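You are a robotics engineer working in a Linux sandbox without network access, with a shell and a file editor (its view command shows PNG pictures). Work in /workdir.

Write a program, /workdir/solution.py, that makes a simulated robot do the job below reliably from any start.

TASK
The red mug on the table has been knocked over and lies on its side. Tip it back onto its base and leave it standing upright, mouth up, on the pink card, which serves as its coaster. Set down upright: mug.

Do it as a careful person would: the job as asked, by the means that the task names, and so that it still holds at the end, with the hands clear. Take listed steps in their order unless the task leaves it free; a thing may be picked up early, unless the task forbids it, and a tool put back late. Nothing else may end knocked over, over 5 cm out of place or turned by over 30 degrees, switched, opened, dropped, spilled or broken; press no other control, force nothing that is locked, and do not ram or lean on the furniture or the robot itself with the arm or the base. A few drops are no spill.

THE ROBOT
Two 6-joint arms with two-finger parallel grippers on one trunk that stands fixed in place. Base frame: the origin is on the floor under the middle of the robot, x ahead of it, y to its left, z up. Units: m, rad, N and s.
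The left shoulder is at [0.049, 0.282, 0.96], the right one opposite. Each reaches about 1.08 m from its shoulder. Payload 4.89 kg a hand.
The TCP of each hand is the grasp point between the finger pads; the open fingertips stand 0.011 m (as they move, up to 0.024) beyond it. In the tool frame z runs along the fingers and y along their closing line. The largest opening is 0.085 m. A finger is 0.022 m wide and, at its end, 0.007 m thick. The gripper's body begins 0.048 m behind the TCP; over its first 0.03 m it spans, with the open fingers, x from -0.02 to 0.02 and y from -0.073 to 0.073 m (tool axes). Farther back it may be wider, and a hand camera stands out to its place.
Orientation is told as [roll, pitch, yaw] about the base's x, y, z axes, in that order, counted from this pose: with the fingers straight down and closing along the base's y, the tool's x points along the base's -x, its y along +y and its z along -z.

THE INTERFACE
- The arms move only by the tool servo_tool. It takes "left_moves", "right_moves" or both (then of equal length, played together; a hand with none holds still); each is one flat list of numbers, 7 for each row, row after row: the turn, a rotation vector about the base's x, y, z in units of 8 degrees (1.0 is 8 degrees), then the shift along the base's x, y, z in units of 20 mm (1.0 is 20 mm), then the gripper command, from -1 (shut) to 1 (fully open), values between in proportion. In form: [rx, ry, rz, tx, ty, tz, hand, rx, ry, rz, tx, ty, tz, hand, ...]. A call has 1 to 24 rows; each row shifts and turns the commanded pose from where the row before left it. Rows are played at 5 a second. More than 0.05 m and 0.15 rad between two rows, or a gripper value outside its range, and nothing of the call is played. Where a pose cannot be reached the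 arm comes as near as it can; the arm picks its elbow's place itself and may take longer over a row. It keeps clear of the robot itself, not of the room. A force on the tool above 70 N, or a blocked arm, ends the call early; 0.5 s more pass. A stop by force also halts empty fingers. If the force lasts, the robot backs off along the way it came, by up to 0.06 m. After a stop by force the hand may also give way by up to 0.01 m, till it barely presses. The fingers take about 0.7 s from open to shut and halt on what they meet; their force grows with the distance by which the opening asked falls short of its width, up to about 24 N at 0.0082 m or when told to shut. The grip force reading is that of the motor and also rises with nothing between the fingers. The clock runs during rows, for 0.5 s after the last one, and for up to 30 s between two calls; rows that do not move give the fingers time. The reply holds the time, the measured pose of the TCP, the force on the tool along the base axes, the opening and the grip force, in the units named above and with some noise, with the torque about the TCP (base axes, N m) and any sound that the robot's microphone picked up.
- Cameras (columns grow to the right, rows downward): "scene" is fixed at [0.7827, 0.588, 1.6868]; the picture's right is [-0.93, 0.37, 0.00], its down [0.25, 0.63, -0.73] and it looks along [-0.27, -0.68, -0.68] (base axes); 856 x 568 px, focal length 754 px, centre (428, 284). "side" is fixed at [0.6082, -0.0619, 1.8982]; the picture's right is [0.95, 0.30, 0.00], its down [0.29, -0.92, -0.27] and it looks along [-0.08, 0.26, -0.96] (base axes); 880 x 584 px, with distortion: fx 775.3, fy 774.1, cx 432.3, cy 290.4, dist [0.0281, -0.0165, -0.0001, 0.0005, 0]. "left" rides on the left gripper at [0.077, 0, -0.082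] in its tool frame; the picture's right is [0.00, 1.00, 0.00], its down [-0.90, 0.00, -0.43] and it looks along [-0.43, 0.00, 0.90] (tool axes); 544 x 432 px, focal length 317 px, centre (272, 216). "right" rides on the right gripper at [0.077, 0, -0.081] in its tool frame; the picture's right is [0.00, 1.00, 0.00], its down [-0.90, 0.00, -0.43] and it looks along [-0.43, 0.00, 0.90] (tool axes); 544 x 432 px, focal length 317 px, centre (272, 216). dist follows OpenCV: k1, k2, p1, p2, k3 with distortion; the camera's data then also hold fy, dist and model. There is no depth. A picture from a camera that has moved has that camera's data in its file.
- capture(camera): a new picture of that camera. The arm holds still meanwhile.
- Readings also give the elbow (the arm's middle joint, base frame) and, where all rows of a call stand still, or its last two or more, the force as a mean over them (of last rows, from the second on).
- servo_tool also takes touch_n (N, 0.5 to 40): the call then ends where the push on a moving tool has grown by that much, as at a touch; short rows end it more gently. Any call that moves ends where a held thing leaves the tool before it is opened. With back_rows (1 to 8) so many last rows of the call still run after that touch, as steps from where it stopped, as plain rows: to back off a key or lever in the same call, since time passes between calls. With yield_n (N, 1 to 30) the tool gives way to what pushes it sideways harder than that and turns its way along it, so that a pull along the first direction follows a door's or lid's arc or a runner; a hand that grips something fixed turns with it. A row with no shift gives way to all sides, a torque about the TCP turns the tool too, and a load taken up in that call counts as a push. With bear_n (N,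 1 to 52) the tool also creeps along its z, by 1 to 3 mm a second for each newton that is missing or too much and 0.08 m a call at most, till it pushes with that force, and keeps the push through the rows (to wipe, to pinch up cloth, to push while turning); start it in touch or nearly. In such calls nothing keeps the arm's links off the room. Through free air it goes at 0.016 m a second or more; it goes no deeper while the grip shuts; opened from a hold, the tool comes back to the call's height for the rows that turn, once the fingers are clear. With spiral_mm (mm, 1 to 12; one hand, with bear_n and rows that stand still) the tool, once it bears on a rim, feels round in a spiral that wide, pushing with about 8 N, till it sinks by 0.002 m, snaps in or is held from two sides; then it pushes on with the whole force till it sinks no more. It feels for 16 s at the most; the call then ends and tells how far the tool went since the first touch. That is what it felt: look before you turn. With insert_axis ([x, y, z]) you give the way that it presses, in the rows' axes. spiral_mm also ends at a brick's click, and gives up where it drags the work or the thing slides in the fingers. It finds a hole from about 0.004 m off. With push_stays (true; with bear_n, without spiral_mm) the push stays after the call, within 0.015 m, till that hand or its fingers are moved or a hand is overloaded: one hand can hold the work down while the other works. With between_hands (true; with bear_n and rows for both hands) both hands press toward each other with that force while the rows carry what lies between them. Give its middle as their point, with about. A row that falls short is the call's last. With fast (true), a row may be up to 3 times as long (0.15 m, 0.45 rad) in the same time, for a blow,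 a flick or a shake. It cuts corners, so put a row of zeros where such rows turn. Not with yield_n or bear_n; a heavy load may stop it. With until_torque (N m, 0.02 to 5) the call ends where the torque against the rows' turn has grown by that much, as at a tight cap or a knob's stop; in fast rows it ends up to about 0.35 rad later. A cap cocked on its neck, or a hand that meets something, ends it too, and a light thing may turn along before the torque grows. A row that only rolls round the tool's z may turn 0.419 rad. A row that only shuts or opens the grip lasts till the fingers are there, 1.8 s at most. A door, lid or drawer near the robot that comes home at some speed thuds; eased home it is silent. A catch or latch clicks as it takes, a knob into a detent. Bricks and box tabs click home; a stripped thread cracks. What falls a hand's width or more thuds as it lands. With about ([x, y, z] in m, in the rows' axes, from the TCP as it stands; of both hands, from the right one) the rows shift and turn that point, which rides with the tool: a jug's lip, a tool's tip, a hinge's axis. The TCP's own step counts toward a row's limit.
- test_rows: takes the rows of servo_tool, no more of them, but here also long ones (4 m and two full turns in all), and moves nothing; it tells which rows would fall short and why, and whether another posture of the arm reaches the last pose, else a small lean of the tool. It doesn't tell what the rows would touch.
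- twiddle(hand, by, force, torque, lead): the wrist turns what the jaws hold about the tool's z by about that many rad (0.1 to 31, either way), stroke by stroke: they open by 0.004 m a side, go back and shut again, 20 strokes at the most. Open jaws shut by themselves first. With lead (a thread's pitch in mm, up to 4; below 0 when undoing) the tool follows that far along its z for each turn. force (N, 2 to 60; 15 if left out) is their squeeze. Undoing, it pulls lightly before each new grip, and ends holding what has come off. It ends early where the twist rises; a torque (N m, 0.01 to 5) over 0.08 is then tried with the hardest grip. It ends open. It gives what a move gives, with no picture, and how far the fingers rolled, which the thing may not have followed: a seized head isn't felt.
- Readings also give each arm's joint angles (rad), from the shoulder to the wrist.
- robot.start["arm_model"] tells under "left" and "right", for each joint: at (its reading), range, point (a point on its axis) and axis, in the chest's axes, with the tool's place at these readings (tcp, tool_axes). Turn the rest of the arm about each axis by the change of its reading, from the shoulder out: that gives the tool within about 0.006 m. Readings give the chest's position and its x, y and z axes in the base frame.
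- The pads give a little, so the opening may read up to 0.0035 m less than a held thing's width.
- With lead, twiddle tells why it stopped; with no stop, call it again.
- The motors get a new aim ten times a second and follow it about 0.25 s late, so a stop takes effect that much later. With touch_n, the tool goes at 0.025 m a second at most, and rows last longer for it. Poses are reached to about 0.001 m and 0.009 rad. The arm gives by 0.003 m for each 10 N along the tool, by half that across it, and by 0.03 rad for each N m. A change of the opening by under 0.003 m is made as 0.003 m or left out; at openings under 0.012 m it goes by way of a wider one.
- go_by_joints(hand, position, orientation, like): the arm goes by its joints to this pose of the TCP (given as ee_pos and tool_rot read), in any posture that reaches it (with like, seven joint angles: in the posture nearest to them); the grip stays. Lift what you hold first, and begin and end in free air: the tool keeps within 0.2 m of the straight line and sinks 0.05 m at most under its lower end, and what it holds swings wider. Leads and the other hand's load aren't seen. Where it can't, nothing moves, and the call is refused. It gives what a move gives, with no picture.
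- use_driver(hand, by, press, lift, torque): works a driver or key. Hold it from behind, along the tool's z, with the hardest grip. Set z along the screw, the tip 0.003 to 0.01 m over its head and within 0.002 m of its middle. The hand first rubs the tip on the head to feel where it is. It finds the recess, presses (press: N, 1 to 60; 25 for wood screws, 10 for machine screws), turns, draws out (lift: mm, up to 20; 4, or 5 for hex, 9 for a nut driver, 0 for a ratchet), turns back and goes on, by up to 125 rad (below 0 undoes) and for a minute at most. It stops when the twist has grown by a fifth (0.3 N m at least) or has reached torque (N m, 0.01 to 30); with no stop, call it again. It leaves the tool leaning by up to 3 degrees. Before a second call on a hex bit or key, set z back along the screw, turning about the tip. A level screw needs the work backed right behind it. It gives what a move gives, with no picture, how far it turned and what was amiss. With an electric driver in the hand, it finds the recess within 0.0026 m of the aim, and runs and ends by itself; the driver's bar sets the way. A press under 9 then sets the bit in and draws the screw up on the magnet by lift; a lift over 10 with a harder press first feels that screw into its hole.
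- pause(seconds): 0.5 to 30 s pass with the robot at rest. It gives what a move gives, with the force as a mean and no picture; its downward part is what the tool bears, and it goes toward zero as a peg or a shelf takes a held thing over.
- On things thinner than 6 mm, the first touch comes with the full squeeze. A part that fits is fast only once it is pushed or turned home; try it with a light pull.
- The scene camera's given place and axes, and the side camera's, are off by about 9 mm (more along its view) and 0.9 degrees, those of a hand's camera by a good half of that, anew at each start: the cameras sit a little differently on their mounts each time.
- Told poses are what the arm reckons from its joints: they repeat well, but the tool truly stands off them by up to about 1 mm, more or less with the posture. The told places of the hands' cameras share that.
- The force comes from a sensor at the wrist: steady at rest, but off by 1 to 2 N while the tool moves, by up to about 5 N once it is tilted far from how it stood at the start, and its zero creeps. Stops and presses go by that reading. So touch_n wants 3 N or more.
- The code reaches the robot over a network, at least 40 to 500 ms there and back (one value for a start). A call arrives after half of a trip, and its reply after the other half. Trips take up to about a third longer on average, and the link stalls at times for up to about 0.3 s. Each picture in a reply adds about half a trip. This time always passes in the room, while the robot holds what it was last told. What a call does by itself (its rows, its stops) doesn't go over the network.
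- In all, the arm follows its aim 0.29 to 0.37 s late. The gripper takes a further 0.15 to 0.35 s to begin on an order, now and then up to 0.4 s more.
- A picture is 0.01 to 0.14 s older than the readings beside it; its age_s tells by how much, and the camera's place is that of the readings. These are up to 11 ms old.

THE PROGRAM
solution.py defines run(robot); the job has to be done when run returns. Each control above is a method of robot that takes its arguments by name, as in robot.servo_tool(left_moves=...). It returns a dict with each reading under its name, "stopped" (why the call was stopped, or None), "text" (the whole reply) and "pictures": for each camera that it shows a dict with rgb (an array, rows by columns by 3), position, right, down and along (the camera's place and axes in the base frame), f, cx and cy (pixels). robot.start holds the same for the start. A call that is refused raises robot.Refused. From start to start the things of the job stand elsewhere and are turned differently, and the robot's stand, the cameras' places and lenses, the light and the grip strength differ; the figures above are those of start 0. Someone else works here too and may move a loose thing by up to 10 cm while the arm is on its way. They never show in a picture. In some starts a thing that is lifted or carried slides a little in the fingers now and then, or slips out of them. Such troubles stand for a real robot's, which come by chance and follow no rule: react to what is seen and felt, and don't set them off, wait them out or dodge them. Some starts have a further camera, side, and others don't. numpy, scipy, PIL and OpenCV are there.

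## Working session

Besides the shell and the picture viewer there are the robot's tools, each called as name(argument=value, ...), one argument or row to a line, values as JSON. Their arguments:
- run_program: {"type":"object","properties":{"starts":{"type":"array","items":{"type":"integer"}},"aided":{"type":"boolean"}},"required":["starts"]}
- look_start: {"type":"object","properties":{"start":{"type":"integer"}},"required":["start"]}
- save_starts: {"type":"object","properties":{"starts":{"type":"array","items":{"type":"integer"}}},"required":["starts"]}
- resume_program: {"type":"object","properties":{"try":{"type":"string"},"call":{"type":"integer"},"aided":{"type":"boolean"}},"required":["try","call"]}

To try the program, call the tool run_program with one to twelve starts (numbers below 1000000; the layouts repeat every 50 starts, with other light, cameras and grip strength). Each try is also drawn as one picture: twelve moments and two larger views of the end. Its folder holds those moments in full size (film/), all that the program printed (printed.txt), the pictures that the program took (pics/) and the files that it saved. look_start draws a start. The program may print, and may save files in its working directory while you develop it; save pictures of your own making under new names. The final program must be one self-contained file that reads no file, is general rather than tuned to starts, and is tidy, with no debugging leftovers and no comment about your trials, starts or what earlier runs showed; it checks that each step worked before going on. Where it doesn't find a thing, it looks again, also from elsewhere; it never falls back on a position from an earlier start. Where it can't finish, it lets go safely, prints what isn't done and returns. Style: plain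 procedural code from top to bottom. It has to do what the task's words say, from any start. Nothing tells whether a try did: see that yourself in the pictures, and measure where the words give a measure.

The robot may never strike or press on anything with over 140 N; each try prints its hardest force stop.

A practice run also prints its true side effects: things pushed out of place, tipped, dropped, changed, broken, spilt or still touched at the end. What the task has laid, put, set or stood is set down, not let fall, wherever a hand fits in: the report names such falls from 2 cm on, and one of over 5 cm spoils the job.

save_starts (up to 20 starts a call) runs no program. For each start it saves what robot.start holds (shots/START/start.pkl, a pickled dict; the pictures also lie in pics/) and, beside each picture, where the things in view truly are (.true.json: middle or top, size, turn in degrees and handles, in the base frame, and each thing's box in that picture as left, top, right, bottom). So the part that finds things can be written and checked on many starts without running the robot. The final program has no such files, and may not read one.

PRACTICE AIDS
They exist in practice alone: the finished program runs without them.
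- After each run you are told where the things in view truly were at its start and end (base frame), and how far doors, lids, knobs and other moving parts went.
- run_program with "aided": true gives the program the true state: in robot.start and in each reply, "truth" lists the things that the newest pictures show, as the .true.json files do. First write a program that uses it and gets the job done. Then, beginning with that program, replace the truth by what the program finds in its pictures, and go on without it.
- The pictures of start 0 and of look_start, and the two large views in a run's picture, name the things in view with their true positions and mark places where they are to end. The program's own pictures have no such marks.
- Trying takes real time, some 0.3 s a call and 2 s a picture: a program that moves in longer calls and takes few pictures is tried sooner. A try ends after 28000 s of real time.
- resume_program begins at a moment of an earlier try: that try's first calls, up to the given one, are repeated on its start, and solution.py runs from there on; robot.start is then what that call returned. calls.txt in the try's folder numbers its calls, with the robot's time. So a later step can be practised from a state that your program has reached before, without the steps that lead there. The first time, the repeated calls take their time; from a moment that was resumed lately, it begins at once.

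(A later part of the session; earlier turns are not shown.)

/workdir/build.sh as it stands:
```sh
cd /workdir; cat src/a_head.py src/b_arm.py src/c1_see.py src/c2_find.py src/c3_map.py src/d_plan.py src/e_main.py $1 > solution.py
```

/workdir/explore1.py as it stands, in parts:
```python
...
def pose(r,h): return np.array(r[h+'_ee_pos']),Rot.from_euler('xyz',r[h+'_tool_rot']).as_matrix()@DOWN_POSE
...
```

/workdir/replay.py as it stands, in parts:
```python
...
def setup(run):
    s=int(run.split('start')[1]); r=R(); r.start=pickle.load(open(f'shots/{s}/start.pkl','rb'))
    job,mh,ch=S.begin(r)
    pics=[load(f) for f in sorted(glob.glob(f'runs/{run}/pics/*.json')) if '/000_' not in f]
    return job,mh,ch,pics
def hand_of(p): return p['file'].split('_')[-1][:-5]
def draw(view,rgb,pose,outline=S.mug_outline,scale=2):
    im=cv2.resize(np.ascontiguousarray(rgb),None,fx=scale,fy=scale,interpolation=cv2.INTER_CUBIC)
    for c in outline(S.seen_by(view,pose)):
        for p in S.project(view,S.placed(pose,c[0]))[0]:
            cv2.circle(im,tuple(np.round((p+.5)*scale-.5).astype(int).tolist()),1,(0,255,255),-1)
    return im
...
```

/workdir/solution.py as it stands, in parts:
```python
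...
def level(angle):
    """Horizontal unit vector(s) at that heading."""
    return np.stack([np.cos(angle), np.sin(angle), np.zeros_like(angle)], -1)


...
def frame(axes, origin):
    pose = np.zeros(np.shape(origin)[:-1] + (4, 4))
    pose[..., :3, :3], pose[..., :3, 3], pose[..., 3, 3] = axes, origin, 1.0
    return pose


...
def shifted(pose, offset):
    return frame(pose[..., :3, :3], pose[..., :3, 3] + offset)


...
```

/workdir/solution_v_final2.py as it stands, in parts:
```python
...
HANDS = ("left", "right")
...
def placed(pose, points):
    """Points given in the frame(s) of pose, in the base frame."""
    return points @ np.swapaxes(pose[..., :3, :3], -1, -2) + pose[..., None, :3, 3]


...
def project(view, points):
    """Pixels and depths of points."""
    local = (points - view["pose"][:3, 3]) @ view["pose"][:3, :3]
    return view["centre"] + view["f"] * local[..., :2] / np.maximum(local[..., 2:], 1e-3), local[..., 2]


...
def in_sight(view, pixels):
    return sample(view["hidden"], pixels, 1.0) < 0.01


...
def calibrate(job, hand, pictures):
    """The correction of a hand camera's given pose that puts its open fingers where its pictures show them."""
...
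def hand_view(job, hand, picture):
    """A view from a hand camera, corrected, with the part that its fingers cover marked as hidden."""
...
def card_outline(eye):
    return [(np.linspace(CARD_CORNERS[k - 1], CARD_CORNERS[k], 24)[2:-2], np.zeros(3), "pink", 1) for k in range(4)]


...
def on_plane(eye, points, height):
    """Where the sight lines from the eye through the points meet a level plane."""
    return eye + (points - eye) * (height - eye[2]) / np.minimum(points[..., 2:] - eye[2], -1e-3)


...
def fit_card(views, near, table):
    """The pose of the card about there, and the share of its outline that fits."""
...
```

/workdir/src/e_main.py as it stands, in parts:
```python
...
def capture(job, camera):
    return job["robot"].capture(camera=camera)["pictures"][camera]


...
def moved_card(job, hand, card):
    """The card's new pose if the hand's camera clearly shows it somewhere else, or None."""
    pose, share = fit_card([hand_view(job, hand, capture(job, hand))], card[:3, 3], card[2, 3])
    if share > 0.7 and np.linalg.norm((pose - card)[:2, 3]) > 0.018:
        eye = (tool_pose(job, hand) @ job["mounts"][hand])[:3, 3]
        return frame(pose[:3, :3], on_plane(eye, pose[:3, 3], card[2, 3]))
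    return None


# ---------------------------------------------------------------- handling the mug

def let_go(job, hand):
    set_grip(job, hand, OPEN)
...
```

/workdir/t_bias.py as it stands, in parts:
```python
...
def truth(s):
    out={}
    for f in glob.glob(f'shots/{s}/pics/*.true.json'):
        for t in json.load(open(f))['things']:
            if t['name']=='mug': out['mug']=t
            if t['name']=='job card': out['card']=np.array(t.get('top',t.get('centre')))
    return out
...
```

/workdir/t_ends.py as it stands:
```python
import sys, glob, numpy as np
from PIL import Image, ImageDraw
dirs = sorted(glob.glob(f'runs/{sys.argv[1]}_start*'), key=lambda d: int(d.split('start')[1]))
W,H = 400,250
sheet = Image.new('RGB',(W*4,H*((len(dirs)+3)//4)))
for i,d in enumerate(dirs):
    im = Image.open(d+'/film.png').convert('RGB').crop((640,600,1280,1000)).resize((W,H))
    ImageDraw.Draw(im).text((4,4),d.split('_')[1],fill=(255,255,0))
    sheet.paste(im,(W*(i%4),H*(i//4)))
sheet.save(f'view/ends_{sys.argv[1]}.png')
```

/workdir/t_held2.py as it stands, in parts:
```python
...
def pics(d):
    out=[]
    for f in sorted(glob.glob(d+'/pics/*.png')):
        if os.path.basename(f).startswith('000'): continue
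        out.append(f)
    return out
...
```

run_program(
  starts=[40,44,45,46,47,48,49,270,371,472,573,674],
)

```text
start 40: the program ran to its end; ended at 97 s after 77 calls; force stops 0; side effects: none; picture: runs/020_start40/film.png
truly, at the start (base frame, m): mug middle [0.748, 0.055, 0.851], turned -73.0 degrees; job card top [0.607, 0.132, 0.822], turned -26.0 degrees
truly, at the end (base frame, m): mug middle [0.585, 0.137, 0.87], turned 159.0 degrees; job card top [0.607, 0.132, 0.822], turned -26.0 degrees; pronged insert middle [0.58, -0.014, 0.856], slid to 0.0 (shut 0.0, open 0.009); leg block middle [0.58, -0.014, 0.835], turned 135.0 degrees; job card middle [0.607, 0.132, 0.821], turned 159.0 degrees; glue bottle middle [0.696, -0.293, 0.907], turned -145.0 degrees
truly, parts that move: pronged insert slides from 0 (shut) to 9 (open) mm: 0 at the start, 0 to 0 on the way, 0 at the end; third standing dowel slides from 0 (shut) to 12 (open) mm: 0 at the start, 0 to 0 on the way, 0 at the end; second standing dowel slides from 0 (shut) to 12 (open) mm: 0 at the start, 0 to 0 on the way, 0 at the end; second rail bolt slides from 0 (shut) to 6 (open) mm: 0 at the start, 0 to 0 on the way, 0 at the end
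Done: the mug stands upright on the card, 4 mm from its middle.

start 44: the program ran to its end; ended at 203 s after 137 calls; force stops 0; side effects: none; picture: runs/020_start44/film.png
truly, at the start (base frame, m): mug middle [0.748, -0.016, 0.851], turned -73.0 degrees; job card top [0.477, 0.047, 0.822], turned 162.0 degrees
truly, at the end (base frame, m): mug middle [0.466, 0.065, 0.87], turned 110.0 degrees; job card top [0.477, 0.047, 0.822], turned 162.0 degrees; pronged insert middle [0.58, -0.085, 0.856], slid to 0.0 (shut 0.0, open 0.009); leg block middle [0.58, -0.085, 0.835], turned 135.0 degrees; job card middle [0.477, 0.047, 0.821], turned -13.0 degrees
truly, parts that move: pronged insert slides from 0 (shut) to 9 (open) mm: 0 at the start, 0 to 0 on the way, 0 at the end; third standing dowel slides from 0 (shut) to 12 (open) mm: 0 at the start, 0 to 0 on the way, 0 at the end; second standing dowel slides from 0 (shut) to 12 (open) mm: 0 at the start, 0 to 0 on the way, 0 at the end; second rail bolt slides from 0 (shut) to 6 (open) mm: 0 at the start, 0 to 0 on the way, 0 at the end; fourth bottom nail slides from 0 (shut) to 12 (open) mm: 0 at the start, 0 to 0 on the way, 0 at the end
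The mug slipped.
The mug slipped.
Done: the mug stands upright on the card, 5 mm from its middle.

start 45: the program ran to its end; ended at 117 s after 86 calls; force stops 0; side effects: none; picture: runs/020_start45/film.png
truly, at the start (base frame, m): mug middle [0.819, -0.016, 0.851], turned -73.0 degrees; job card top [0.543, -0.148, 0.822], turned 96.0 degrees
truly, at the end (base frame, m): mug middle [0.524, -0.146, 0.87], turned 169.0 degrees; job card top [0.543, -0.148, 0.822], turned 96.0 degrees; pronged insert middle [0.651, -0.085, 0.856], slid to 0.0 (shut 0.0, open 0.009); leg block middle [0.651, -0.085, 0.835], turned 135.0 degrees; job card middle [0.543, -0.148, 0.821], turned -79.0 degrees; glue bottle middle [0.767, -0.364, 0.907], turned -145.0 degrees
truly, parts that move: pronged insert slides from 0 (shut) to 9 (open) mm: 0 at the start, 0 to 0 on the way, 0 at the end; third standing dowel slides from 0 (shut) to 12 (open) mm: 0 at the start, 0 to 0 on the way, 0 at the end; second standing dowel slides from 0 (shut) to 12 (open) mm: 0 at the start, 0 to 0 on the way, 0 at the end; second rail bolt slides from 0 (shut) to 6 (open) mm: 0 at the start, 0 to 0 on the way, 0 at the end
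Done: the mug stands upright on the card, 2 mm from its middle.

start 46: the program ran to its end; ended at 122 s after 80 calls; force stops 0; side effects: none; picture: runs/020_start46/film.png
truly, at the start (base frame, m): mug middle [0.783, 0.019, 0.851], turned -73.0 degrees; job card top [0.518, 0.092, 0.822], turned 33.0 degrees
truly, at the end (base frame, m): mug middle [0.507, 0.108, 0.87], turned 120.0 degrees; job card top [0.518, 0.092, 0.822], turned 33.0 degrees; pronged insert middle [0.615, -0.05, 0.856], slid to 0.0 (shut 0.0, open 0.009); leg block middle [0.615, -0.05, 0.835], turned 135.0 degrees; job card middle [0.518, 0.092, 0.821], turned -142.0 degrees
truly, parts that move: pronged insert slides from 0 (shut) to 9 (open) mm: 0 at the start, 0 to 0 on the way, 0 at the end; third standing dowel slides from 0 (shut) to 12 (open) mm: 0 at the start, 0 to 0 on the way, 0 at the end; second rail bolt slides from 0 (shut) to 6 (open) mm: 0 at the start, 0 to 0 on the way, 0 at the end
Done: the mug stands upright on the card, 1 mm from its middle.

start 47: the program ran to its end; ended at 176 s after 112 calls; force stops 0; side effects: none; picture: runs/020_start47/film.png
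truly, at the start (base frame, m): mug middle [0.819, 0.055, 0.851], turned -73.0 degrees; job card top [0.492, 0.151, 0.822], turned -47.0 degrees
truly, at the end (base frame, m): mug middle [0.477, 0.163, 0.87], turned 140.0 degrees; job card top [0.492, 0.151, 0.822], turned -47.0 degrees; pronged insert middle [0.651, -0.014, 0.856], slid to 0.0 (shut 0.0, open 0.009); job card middle [0.492, 0.151, 0.821], turned 138.0 degrees; leg block middle [0.651, -0.014, 0.835], turned 135.0 degrees
truly, parts that move: pronged insert slides from 0 (shut) to 9 (open) mm: 0 at the start, 0 to 0 on the way, 0 at the end; third standing dowel slides from 0 (shut) to 12 (open) mm: 0 at the start, 0 to 0 on the way, 0 at the end; second rail bolt slides from 0 (shut) to 6 (open) mm: 0 at the start, 0 to 0 on the way, 0 at the end
The mug slipped.
Done: the mug stands upright on the card, 1 mm from its middle.

start 48: the program ran to its end; ended at 248 s after 144 calls; force stops 0; side effects: none; picture: runs/020_start48/film.png
truly, at the start (base frame, m): mug middle [0.819, -0.016, 0.851], turned -73.0 degrees; job card top [0.517, 0.107, 0.822], turned -106.0 degrees
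truly, at the end (base frame, m): mug middle [0.499, 0.105, 0.87], turned 179.0 degrees; job card top [0.517, 0.107, 0.822], turned -106.0 degrees; pronged insert middle [0.651, -0.085, 0.856], slid to 0.0 (shut 0.0, open 0.009); leg block middle [0.651, -0.085, 0.835], turned 135.0 degrees; job card middle [0.517, 0.107, 0.821], turned 79.0 degrees
truly, parts that move: pronged insert slides from 0 (shut) to 9 (open) mm: 0 at the start, 0 to 0 on the way, 0 at the end; third standing dowel slides from 0 (shut) to 12 (open) mm: 0 at the start, 0 to 0 on the way, 0 at the end; second rail bolt slides from 0 (shut) to 6 (open) mm: 0 at the start, 0 to 0 on the way, 0 at the end; second standing dowel slides from 0 (shut) to 12 (open) mm: 0 at the start, 0 to 0 on the way, 0 at the end
The mug slipped.
The mug slipped.
Done: the mug stands upright on the card, 2 mm from its middle.

start 49: the program ran to its end; ended at 93 s after 80 calls; force stops 0; side effects: none; picture: runs/020_start49/film.png
truly, at the start (base frame, m): mug middle [0.783, 0.019, 0.851], turned -73.0 degrees; job card top [0.491, 0.15, 0.822], turned -8.0 degrees; job card middle [0.491, 0.15, 0.821], turned 177.0 degrees
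truly, at the end (base frame, m): mug middle [0.478, 0.161, 0.87], turned 120.0 degrees; job card top [0.491, 0.15, 0.822], turned -8.0 degrees; pronged insert middle [0.615, -0.05, 0.856], slid to 0.0 (shut 0.0, open 0.009); leg block middle [0.615, -0.05, 0.835], turned 135.0 degrees; job card middle [0.491, 0.15, 0.821], turned 177.0 degrees
truly, parts that move: pronged insert slides from 0 (shut) to 9 (open) mm: 0 at the start, 0 to 0 on the way, 0 at the end; third standing dowel slides from 0 (shut) to 12 (open) mm: 0 at the start, 0 to 0 on the way, 0 at the end; second rail bolt slides from 0 (shut) to 6 (open) mm: 0 at the start, 0 to 0 on the way, 0 at the end; second standing dowel slides from 0 (shut) to 12 (open) mm: 0 at the start, 0 to 0 on the way, 0 at the end
The card has been moved.
Done: the mug stands upright on the card, 6 mm from its middle.

start 270: the program ran to its end; ended at 142 s after 110 calls; force stops 0; side effects: none; picture: runs/020_start270/film.png
truly, at the start (base frame, m): mug middle [0.783, 0.019, 0.851], turned -73.0 degrees; job card top [0.432, 0.103, 0.822], turned -132.0 degrees; pronged insert middle [0.615, -0.05, 0.856], slid to 0.0 (shut 0.0, open 0.009); leg block middle [0.615, -0.05, 0.835], turned 135.0 degrees
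truly, at the end (base frame, m): mug middle [0.441, 0.118, 0.87], turned 50.0 degrees; job card top [0.432, 0.103, 0.822], turned -132.0 degrees; job card middle [0.432, 0.103, 0.821], turned 53.0 degrees; pronged insert middle [0.615, -0.05, 0.856], slid to 0.0 (shut 0.0, open 0.009); leg block middle [0.615, -0.05, 0.835], turned 135.0 degrees
truly, parts that move: pronged insert slides from 0 (shut) to 9 (open) mm: 0 at the start, 0 to 0 on the way, 0 at the end; third standing dowel slides from 0 (shut) to 12 (open) mm: 0 at the start, 0 to 0 on the way, 0 at the end; second standing dowel slides from 0 (shut) to 12 (open) mm: 0 at the start, 0 to 0 on the way, 0 at the end; second rail bolt slides from 0 (shut) to 6 (open) mm: 0 at the start, 0 to 0 on the way, 0 at the end
The mug slipped.
Done: the mug stands upright on the card, 3 mm from its middle.

start 371: the program ran to its end; ended at 135 s after 110 calls; force stops 0; side effects: none; picture: runs/020_start371/film.png
truly, at the start (base frame, m): mug middle [0.819, 0.055, 0.851], turned -73.0 degrees; job card top [0.426, 0.121, 0.822], turned 161.0 degrees; pronged insert middle [0.651, -0.014, 0.856], slid to 0.0 (shut 0.0, open 0.009); leg block middle [0.651, -0.014, 0.835], turned 135.0 degrees
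truly, at the end (base frame, m): mug middle [0.411, 0.135, 0.87], turned 129.0 degrees; job card top [0.426, 0.121, 0.822], turned 161.0 degrees; job card middle [0.426, 0.121, 0.821], turned -14.0 degrees; pronged insert middle [0.651, -0.014, 0.856], slid to 0.0 (shut 0.0, open 0.009); leg block middle [0.651, -0.014, 0.835], turned 135.0 degrees
truly, parts that move: pronged insert slides from 0 (shut) to 9 (open) mm: 0 at the start, 0 to 0 on the way, 0 at the end; third standing dowel slides from 0 (shut) to 12 (open) mm: 0 at the start, 0 to 0 on the way, 0 at the end; second standing dowel slides from 0 (shut) to 12 (open) mm: 0 at the start, 0 to 0 on the way, 0 at the end; second rail bolt slides from 0 (shut) to 6 (open) mm: 0 at the start, 0 to 0 on the way, 0 at the end
The mug slipped.
Done: the mug stands upright on the card, 4 mm from its middle.

start 472: the program ran to its end; ended at 95 s after 77 calls; force stops 0; side effects: none; picture: runs/020_start472/film.png
truly, at the start (base frame, m): mug middle [0.819, 0.055, 0.851], turned -73.0 degrees; job card top [0.578, 0.185, 0.822], turned 61.0 degrees; pronged insert middle [0.651, -0.014, 0.856], slid to 0.0 (shut 0.0, open 0.009); job card middle [0.578, 0.185, 0.821], turned -114.0 degrees; leg block middle [0.651, -0.014, 0.835], turned 135.0 degrees
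truly, at the end (base frame, m): mug middle [0.562, 0.195, 0.87], turned 140.0 degrees; job card top [0.578, 0.185, 0.822], turned 62.0 degrees; pronged insert middle [0.651, -0.014, 0.856], slid to 0.0 (shut 0.0, open 0.009); leg block middle [0.651, -0.014, 0.835], turned 135.0 degrees; job card middle [0.578, 0.185, 0.821], turned -113.0 degrees
truly, parts that move: pronged insert slides from 0 (shut) to 9 (open) mm: 0 at the start, 0 to 0 on the way, 0 at the end; third standing dowel slides from 0 (shut) to 12 (open) mm: 0 at the start, 0 to 0 on the way, 0 at the end; second standing dowel slides from 0 (shut) to 12 (open) mm: 0 at the start, 0 to 0 on the way, 0 at the end; second rail bolt slides from 0 (shut) to 6 (open) mm: 0 at the start, 0 to 0 on the way, 0 at the end
Done: the mug stands upright on the card, 2 mm from its middle.

start 573: the program ran to its end; ended at 102 s after 80 calls; force stops 0; side effects: none; picture: runs/020_start573/film.png
truly, at the start (base frame, m): mug middle [0.783, 0.019, 0.851], turned -73.0 degrees; job card top [0.561, 0.247, 0.822], turned 165.0 degrees; pronged insert middle [0.615, -0.05, 0.856], slid to 0.0 (shut 0.0, open 0.009); leg block middle [0.615, -0.05, 0.835], turned 135.0 degrees; job card middle [0.561, 0.247, 0.821], turned -10.0 degrees
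truly, at the end (base frame, m): mug middle [0.56, 0.264, 0.87], turned 80.0 degrees; job card top [0.561, 0.247, 0.822], turned 165.0 degrees; pronged insert middle [0.615, -0.05, 0.856], slid to 0.0 (shut 0.0, open 0.009); leg block middle [0.615, -0.05, 0.835], turned 135.0 degrees; job card middle [0.561, 0.247, 0.821], turned -10.0 degrees
truly, parts that move: pronged insert slides from 0 (shut) to 9 (open) mm: 0 at the start, 0 to 0 on the way, 0 at the end; third standing dowel slides from 0 (shut) to 12 (open) mm: 0 at the start, 0 to 0 on the way, 0 at the end
Done: the mug stands upright on the card, 4 mm from its middle.

start 674: the program ran to its end; ended at 97 s after 80 calls; force stops 0; side effects: none; picture: runs/020_start674/film.png
truly, at the start (base frame, m): mug middle [0.748, -0.016, 0.851], turned -73.0 degrees; job card top [0.413, 0.051, 0.822], turned -128.0 degrees
truly, at the end (base frame, m): mug middle [0.426, 0.068, 0.87], turned 49.0 degrees; job card top [0.413, 0.051, 0.822], turned -128.0 degrees; pronged insert middle [0.58, -0.085, 0.856], slid to 0.0 (shut 0.0, open 0.009); job card middle [0.413, 0.051, 0.821], turned 57.0 degrees; leg block middle [0.58, -0.085, 0.835], turned 135.0 degrees
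truly, parts that move: pronged insert slides from 0 (shut) to 9 (open) mm: 0 at the start, 0 to 0 on the way, 0 at the end; third standing dowel slides from 0 (shut) to 12 (open) mm: 0 at the start, 0 to 0 on the way, 0 at the end; second standing dowel slides from 0 (shut) to 12 (open) mm: 0 at the start, 0 to 0 on the way, 0 at the end; second rail bolt slides from 0 (shut) to 6 (open) mm: 0 at the start, 0 to 0 on the way, 0 at the end
Done: the mug stands upright on the card, 3 mm from its middle.
```

save_starts(
  starts=[44,45,46,47,48,49,270,371,472,573,674],
)

```text
shots/44: start.pkl, pics/000_scene.true.json, pics/000_right.true.json, pics/000_left.true.json, pics/000_side.true.json
shots/45: start.pkl, pics/000_scene.true.json, pics/000_right.true.json, pics/000_left.true.json, pics/000_side.true.json
shots/46: start.pkl, pics/000_scene.true.json, pics/000_right.true.json, pics/000_left.true.json, pics/000_side.true.json
shots/47: start.pkl, pics/000_scene.true.json, pics/000_right.true.json, pics/000_left.true.json, pics/000_side.true.json
shots/48: start.pkl, pics/000_scene.true.json, pics/000_right.true.json, pics/000_left.true.json, pics/000_side.true.json
shots/49: start.pkl, pics/000_scene.true.json, pics/000_right.true.json, pics/000_left.true.json, pics/000_side.true.json
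shots/270: start.pkl, pics/000_scene.true.json, pics/000_right.true.json, pics/000_left.true.json, pics/000_side.true.json
shots/371: start.pkl, pics/000_scene.true.json, pics/000_right.true.json, pics/000_left.true.json, pics/000_side.true.json
shots/472: start.pkl, pics/000_scene.true.json, pics/000_right.true.json, pics/000_left.true.json, pics/000_side.true.json
shots/573: start.pkl, pics/000_scene.true.json, pics/000_right.true.json, pics/000_left.true.json, pics/000_side.true.json
shots/674: start.pkl, pics/000_scene.true.json, pics/000_right.true.json, pics/000_left.true.json, pics/000_side.true.json
```

```bash
cd /workdir && cmp solution.py solution_v_final2.py; python t_ends.py 020; cat > t_moved.py <<'EOF'
from replay import *
from t_bias import truth
run=sys.argv[1]; job,mh,ch,pics=setup(run); T=truth(int(run.split('start')[1]))
for a,b in (pics[0:2],pics[2:4]):
    h=hand_of(a); job['corrections'][h],_=S.calibrate(job,h,[job['robot'].start['pictures'][h],b,a])
V=[S.hand_view(job,hand_of(p),p) for p in pics[:8]]
card,cs=S.fit_card([V[5],V[7]],T['card'],0.822); print('card',card[:3,3],T['card'],cs)
other=S.HANDS[hand_of(pics[8])=='left']; ims=[]; pts=np.vstack([c[0] for c in S.card_outline(None)])
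for p in pics[9:-8]:
    if hand_of(p)!=other: continue
    v=S.hand_view(job,other,p); pose,share=S.fit_card([v],card[:3,3],card[2,3]); d=pose[:3,3]-card[:3,3]
    flat=S.on_plane(v['pose'][:3,3],pose[:3,3],card[2,3])-card[:3,3]
    print(p['file'].split('/')[-1],round(share,2),(1000*d).round(1),'flat',(1000*flat).round(1),S.in_sight(v,S.project(v,S.placed(pose,pts))[0]).sum())
    if np.linalg.norm(d[:2])>0.012: ims.append(draw(v,p['rgb'],pose,S.card_outline))
if ims: Image.fromarray(np.hstack(ims[:2])).save('view/m.png')
EOF
python t_moved.py 020_start49
```

```text
card [0.4911 0.1485 0.8205] [0.491 0.15  0.821] 0.9459122413898025
033_right.json 0.99 [ 2.5 -6.8  2.7] flat [ 2.8 -3.3  0. ] 80
036_right.json 0.99 [ 2.6 -6.   2. ] flat [ 2.8 -3.4  0. ] 80
040_right.json 0.99 [ 2.4 -6.6  2.4] flat [ 2.7 -3.4  0. ] 80
043_right.json 0.99 [ 2.4 -6.2  2.3] flat [ 2.6 -3.2  0. ] 80
047_right.json 0.99 [ 2.3 -6.1  2. ] flat [ 2.6 -3.5  0. ] 80
050_right.json 0.98 [ 2.3 -6.5  2.3] flat [ 2.6 -3.5  0. ] 80
054_right.json 0.98 [ 2.5 -5.9  1.9] flat [ 2.8 -3.4  0. ] 80
057_right.json 0.98 [ 2.3 -5.5  1.5] flat [ 2.5 -3.5  0. ] 80
060_right.json 0.8 [  0.6  38.3 -32.4] flat [-2.7 -4.1  0. ] 80
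064_right.json 0.68 [ 2.7 -7.2  2.6] flat [ 3.  -3.7  0. ] 80
067_right.json 0.71 [ 2.6 -7.6  2.8] flat [ 2.9 -3.9  0. ] 80
070_right.json 0.71 [ 2.3 -5.8  1.4] flat [ 2.4 -4.   0. ] 80
```

View /workdir/view/ends_020.png

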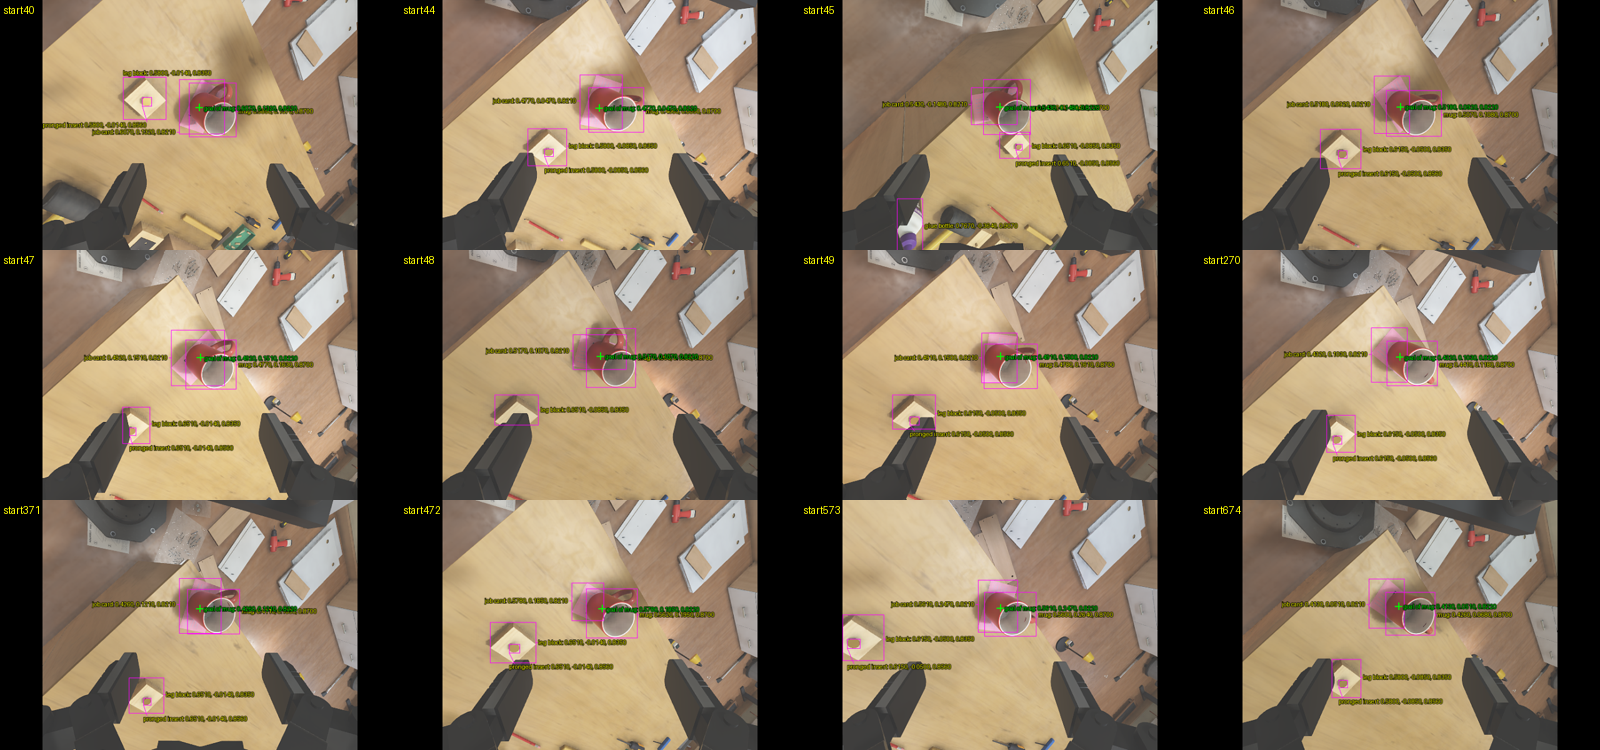

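View /workdir/view/m.png

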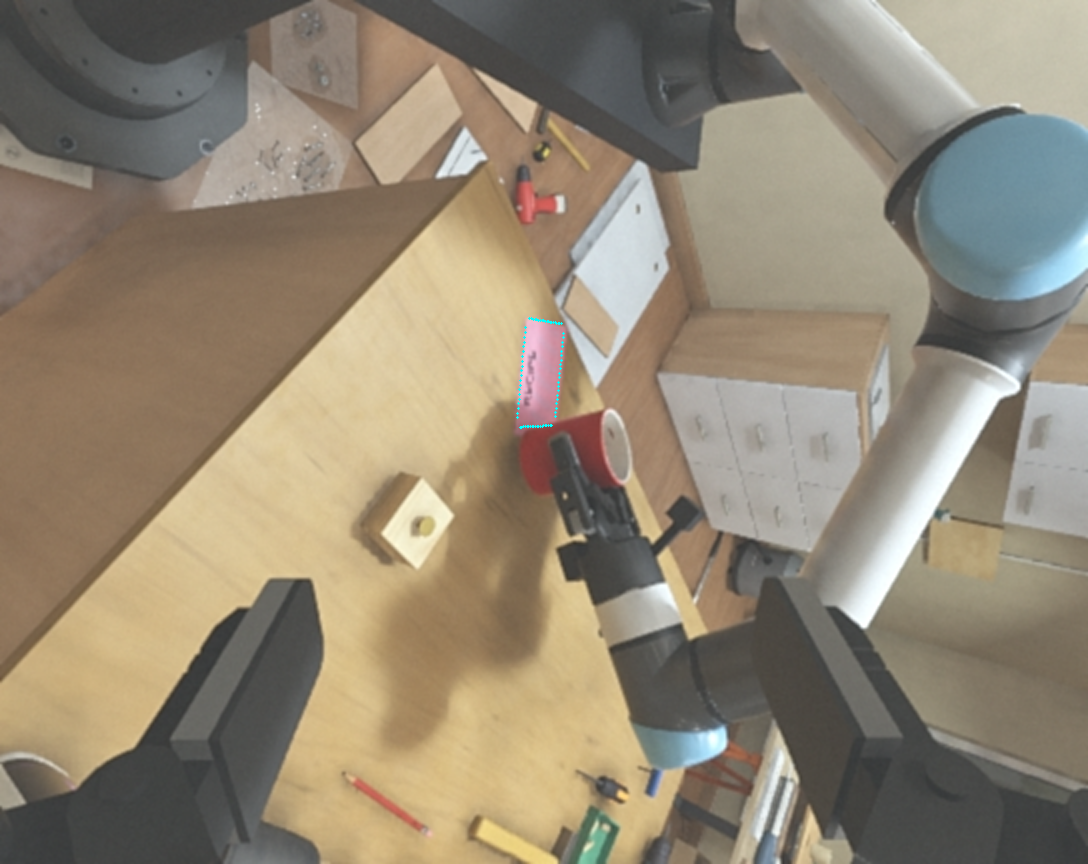

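```bash
cd /workdir && python - <<'EOF'
p='src/e_main.py'; s=open(p).read()
old=s[s.index("    pose, share = fit_card([hand_view(job, hand, capture"):s.index("\n\n# ---------------------------------------------------------------- handling")]
new='''    view = hand_view(job, hand, capture(job, hand))
    pose, share = fit_card([view], card[:3, 3], card[2, 3])
    pose = frame(pose[:3, :3], on_plane(view["pose"][:3, 3], pose[:3, 3], card[2, 3]))
    return pose if share > 0.7 and np.linalg.norm((pose - card)[:2, 3]) > 0.018 else None
'''
open(p,'w').write(s.replace(old,new))
EOF
bash build.sh; grep -n -A9 "^def moved_card" solution.py; awk 'length>120' solution.py
cat > t_moved2.py <<'EOF'
from replay import *
from t_bias import truth
import os
from multiprocessing import Pool
def one(run):
    job,mh,ch,pics=setup(run); T=truth(int(run.split('start')[1])); rng=np.random.default_rng(0)
    for a,b in (pics[0:2],pics[2:4]):
        h=hand_of(a); job['corrections'][h],_=S.calibrate(job,h,[job['robot'].start['pictures'][h],b,a])
    V=[S.hand_view(job,hand_of(p),p) for p in pics[:8]]
    card,cs=S.fit_card([V[5],V[7]],T['card'],0.822); out=[]
    for p in pics[9:]:
        if hand_of(p) not in S.HANDS or abs(abs(p['position'][1])-0.42)>0.012 or abs(p['position'][0]-0.45)>0.012: continue
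        S.capture=lambda job,hand: p
        false=S.moved_card(job,hand_of(p),card) is not None
        got=S.moved_card(job,hand_of(p),S.shifted(card,rng.uniform(0.03,0.1)*S.level(rng.uniform(0,6.3))))
        out.append((false,got is not None,0 if got is None else 1000*np.linalg.norm((got-card)[:2,3])))
    return out
if __name__=='__main__':
    runs=[r for r in sorted(os.listdir('runs')) if r[:3] in('015','016','020') and r!='016_start40']
    a=np.array(sum(Pool(2).map(one,runs),[])); print(len(a),'pictures; false alarms',a[:,0].sum(),'; faked moves found',a[:,1].sum(),'error mm',np.percentile(a[a[:,1]>0,2],[50,90,100]))
EOF
OMP_NUM_THREADS=1 timeout 550 python t_moved2.py
```

```text
883:def moved_card(job, hand, card):
884-    """The card's new pose if the hand's camera clearly shows it somewhere else, or None."""
885-    view = hand_view(job, hand, capture(job, hand))
886-    pose, share = fit_card([view], card[:3, 3], card[2, 3])
887-    pose = frame(pose[:3, :3], on_plane(view["pose"][:3, 3], pose[:3, 3], card[2, 3]))
888-    return pose if share > 0.7 and np.linalg.norm((pose - card)[:2, 3]) > 0.018 else None
889-
890-
891-# ---------------------------------------------------------------- handling the mug
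892-
435 pictures; false alarms 1.0 ; faked moves found 360.0 error mm [2.4181 4.3532 7.9215]
```

```bash
cd /workdir && cat > t_moved3.py <<'EOF'
from replay import *
from t_bias import truth
import os
from multiprocessing import Pool
def one(run):
    job,mh,ch,pics=setup(run); T=truth(int(run.split('start')[1]))
    for a,b in (pics[0:2],pics[2:4]):
        h=hand_of(a); job['corrections'][h],_=S.calibrate(job,h,[job['robot'].start['pictures'][h],b,a])
    V=[S.hand_view(job,hand_of(p),p) for p in pics[:8]]
    card,cs=S.fit_card([V[5],V[7]],T['card'],0.822); out=[]
    for p in pics[9:]:
        if hand_of(p) not in S.HANDS or abs(abs(p['position'][1])-0.42)>0.012 or abs(p['position'][0]-0.45)>0.012: continue
        v=S.hand_view(job,hand_of(p),p); pose,share=S.fit_card([v],card[:3,3],card[2,3])
        d=1000*np.linalg.norm((S.on_plane(v['pose'][:3,3],pose[:3,3],card[2,3])-card[:3,3])[:2])
        out.append((p['file'],share,d,1000*(pose-card)[2,3]))
        if share>0.7 and d>18: Image.fromarray(draw(v,p['rgb'],pose,S.card_outline)).save('view/m.png')
    return out
if __name__=='__main__':
    runs=[r for r in sorted(os.listdir('runs')) if r[:3] in('015','016','020') and r!='016_start40']
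    a=sum(Pool(2).map(one,runs),[])
    for r in a:
        if r[1]>0.55 and (r[2]>9 or abs(r[3])>12): print(r[0],np.round(r[1:],2))
    print(np.percentile([abs(r[3]) for r in a if r[1]>0.7],[50,90,99]))
EOF
OMP_NUM_THREADS=1 timeout 550 python t_moved3.py
```

```text
runs/015_start23/pics/095_right.json [   0.75   18.96 -136.02]
runs/015_start25/pics/098_right.json [  0.89   2.83 -14.69]
runs/015_start28/pics/108_right.json [ 0.73  0.87 12.52]
runs/016_start41/pics/065_right.json [ 0.67  5.21 16.31]
runs/016_start42/pics/067_right.json [ 0.55  2.07 18.49]
runs/020_start49/pics/060_right.json [  0.8    4.91 -32.43]
[ 2.8728  6.9884 11.7908]
```

View /workdir/view/m.png

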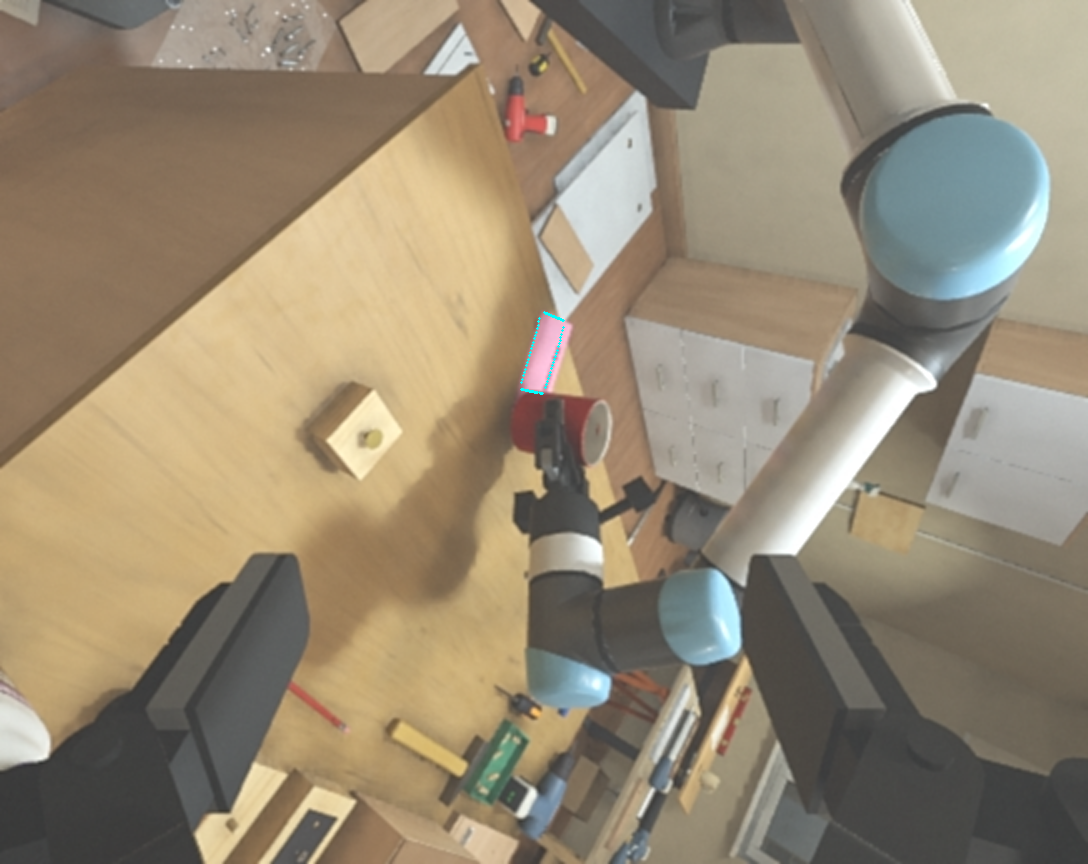

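```bash
cd /workdir && python - <<'EOF'
p='src/e_main.py'; s=open(p).read()
old=s[s.index('    pose = frame(pose[:3, :3], on_plane(view["pose"]'):s.index("\n\n# ---------------------------------------------------------------- handling")]
new='''    if share < 0.7 or abs(pose[2, 3] - card[2, 3]) > 0.02:  # a partly hidden card seems to lie below the table
        return None
    pose = frame(pose[:3, :3], on_plane(view["pose"][:3, 3], pose[:3, 3], card[2, 3]))
    return pose if np.linalg.norm((pose - card)[:2, 3]) > 0.018 else None
'''
open(p,'w').write(s.replace(old,new))
EOF
bash build.sh; grep -n -A10 "^def moved_card" solution.py; awk 'length>120' solution.py; OMP_NUM_THREADS=1 timeout 550 python t_moved2.py; cp solution.py solution_v_final3.py
```

```text
883:def moved_card(job, hand, card):
884-    """The card's new pose if the hand's camera clearly shows it somewhere else, or None."""
885-    view = hand_view(job, hand, capture(job, hand))
886-    pose, share = fit_card([view], card[:3, 3], card[2, 3])
887-    if share < 0.7 or abs(pose[2, 3] - card[2, 3]) > 0.02:  # a partly hidden card seems to lie below the table
888-        return None
889-    pose = frame(pose[:3, :3], on_plane(view["pose"][:3, 3], pose[:3, 3], card[2, 3]))
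890-    return pose if np.linalg.norm((pose - card)[:2, 3]) > 0.018 else None
891-
892-
893-# ---------------------------------------------------------------- handling the mug
435 pictures; false alarms 0.0 ; faked moves found 359.0 error mm [2.4174 4.3519 7.9215]
```

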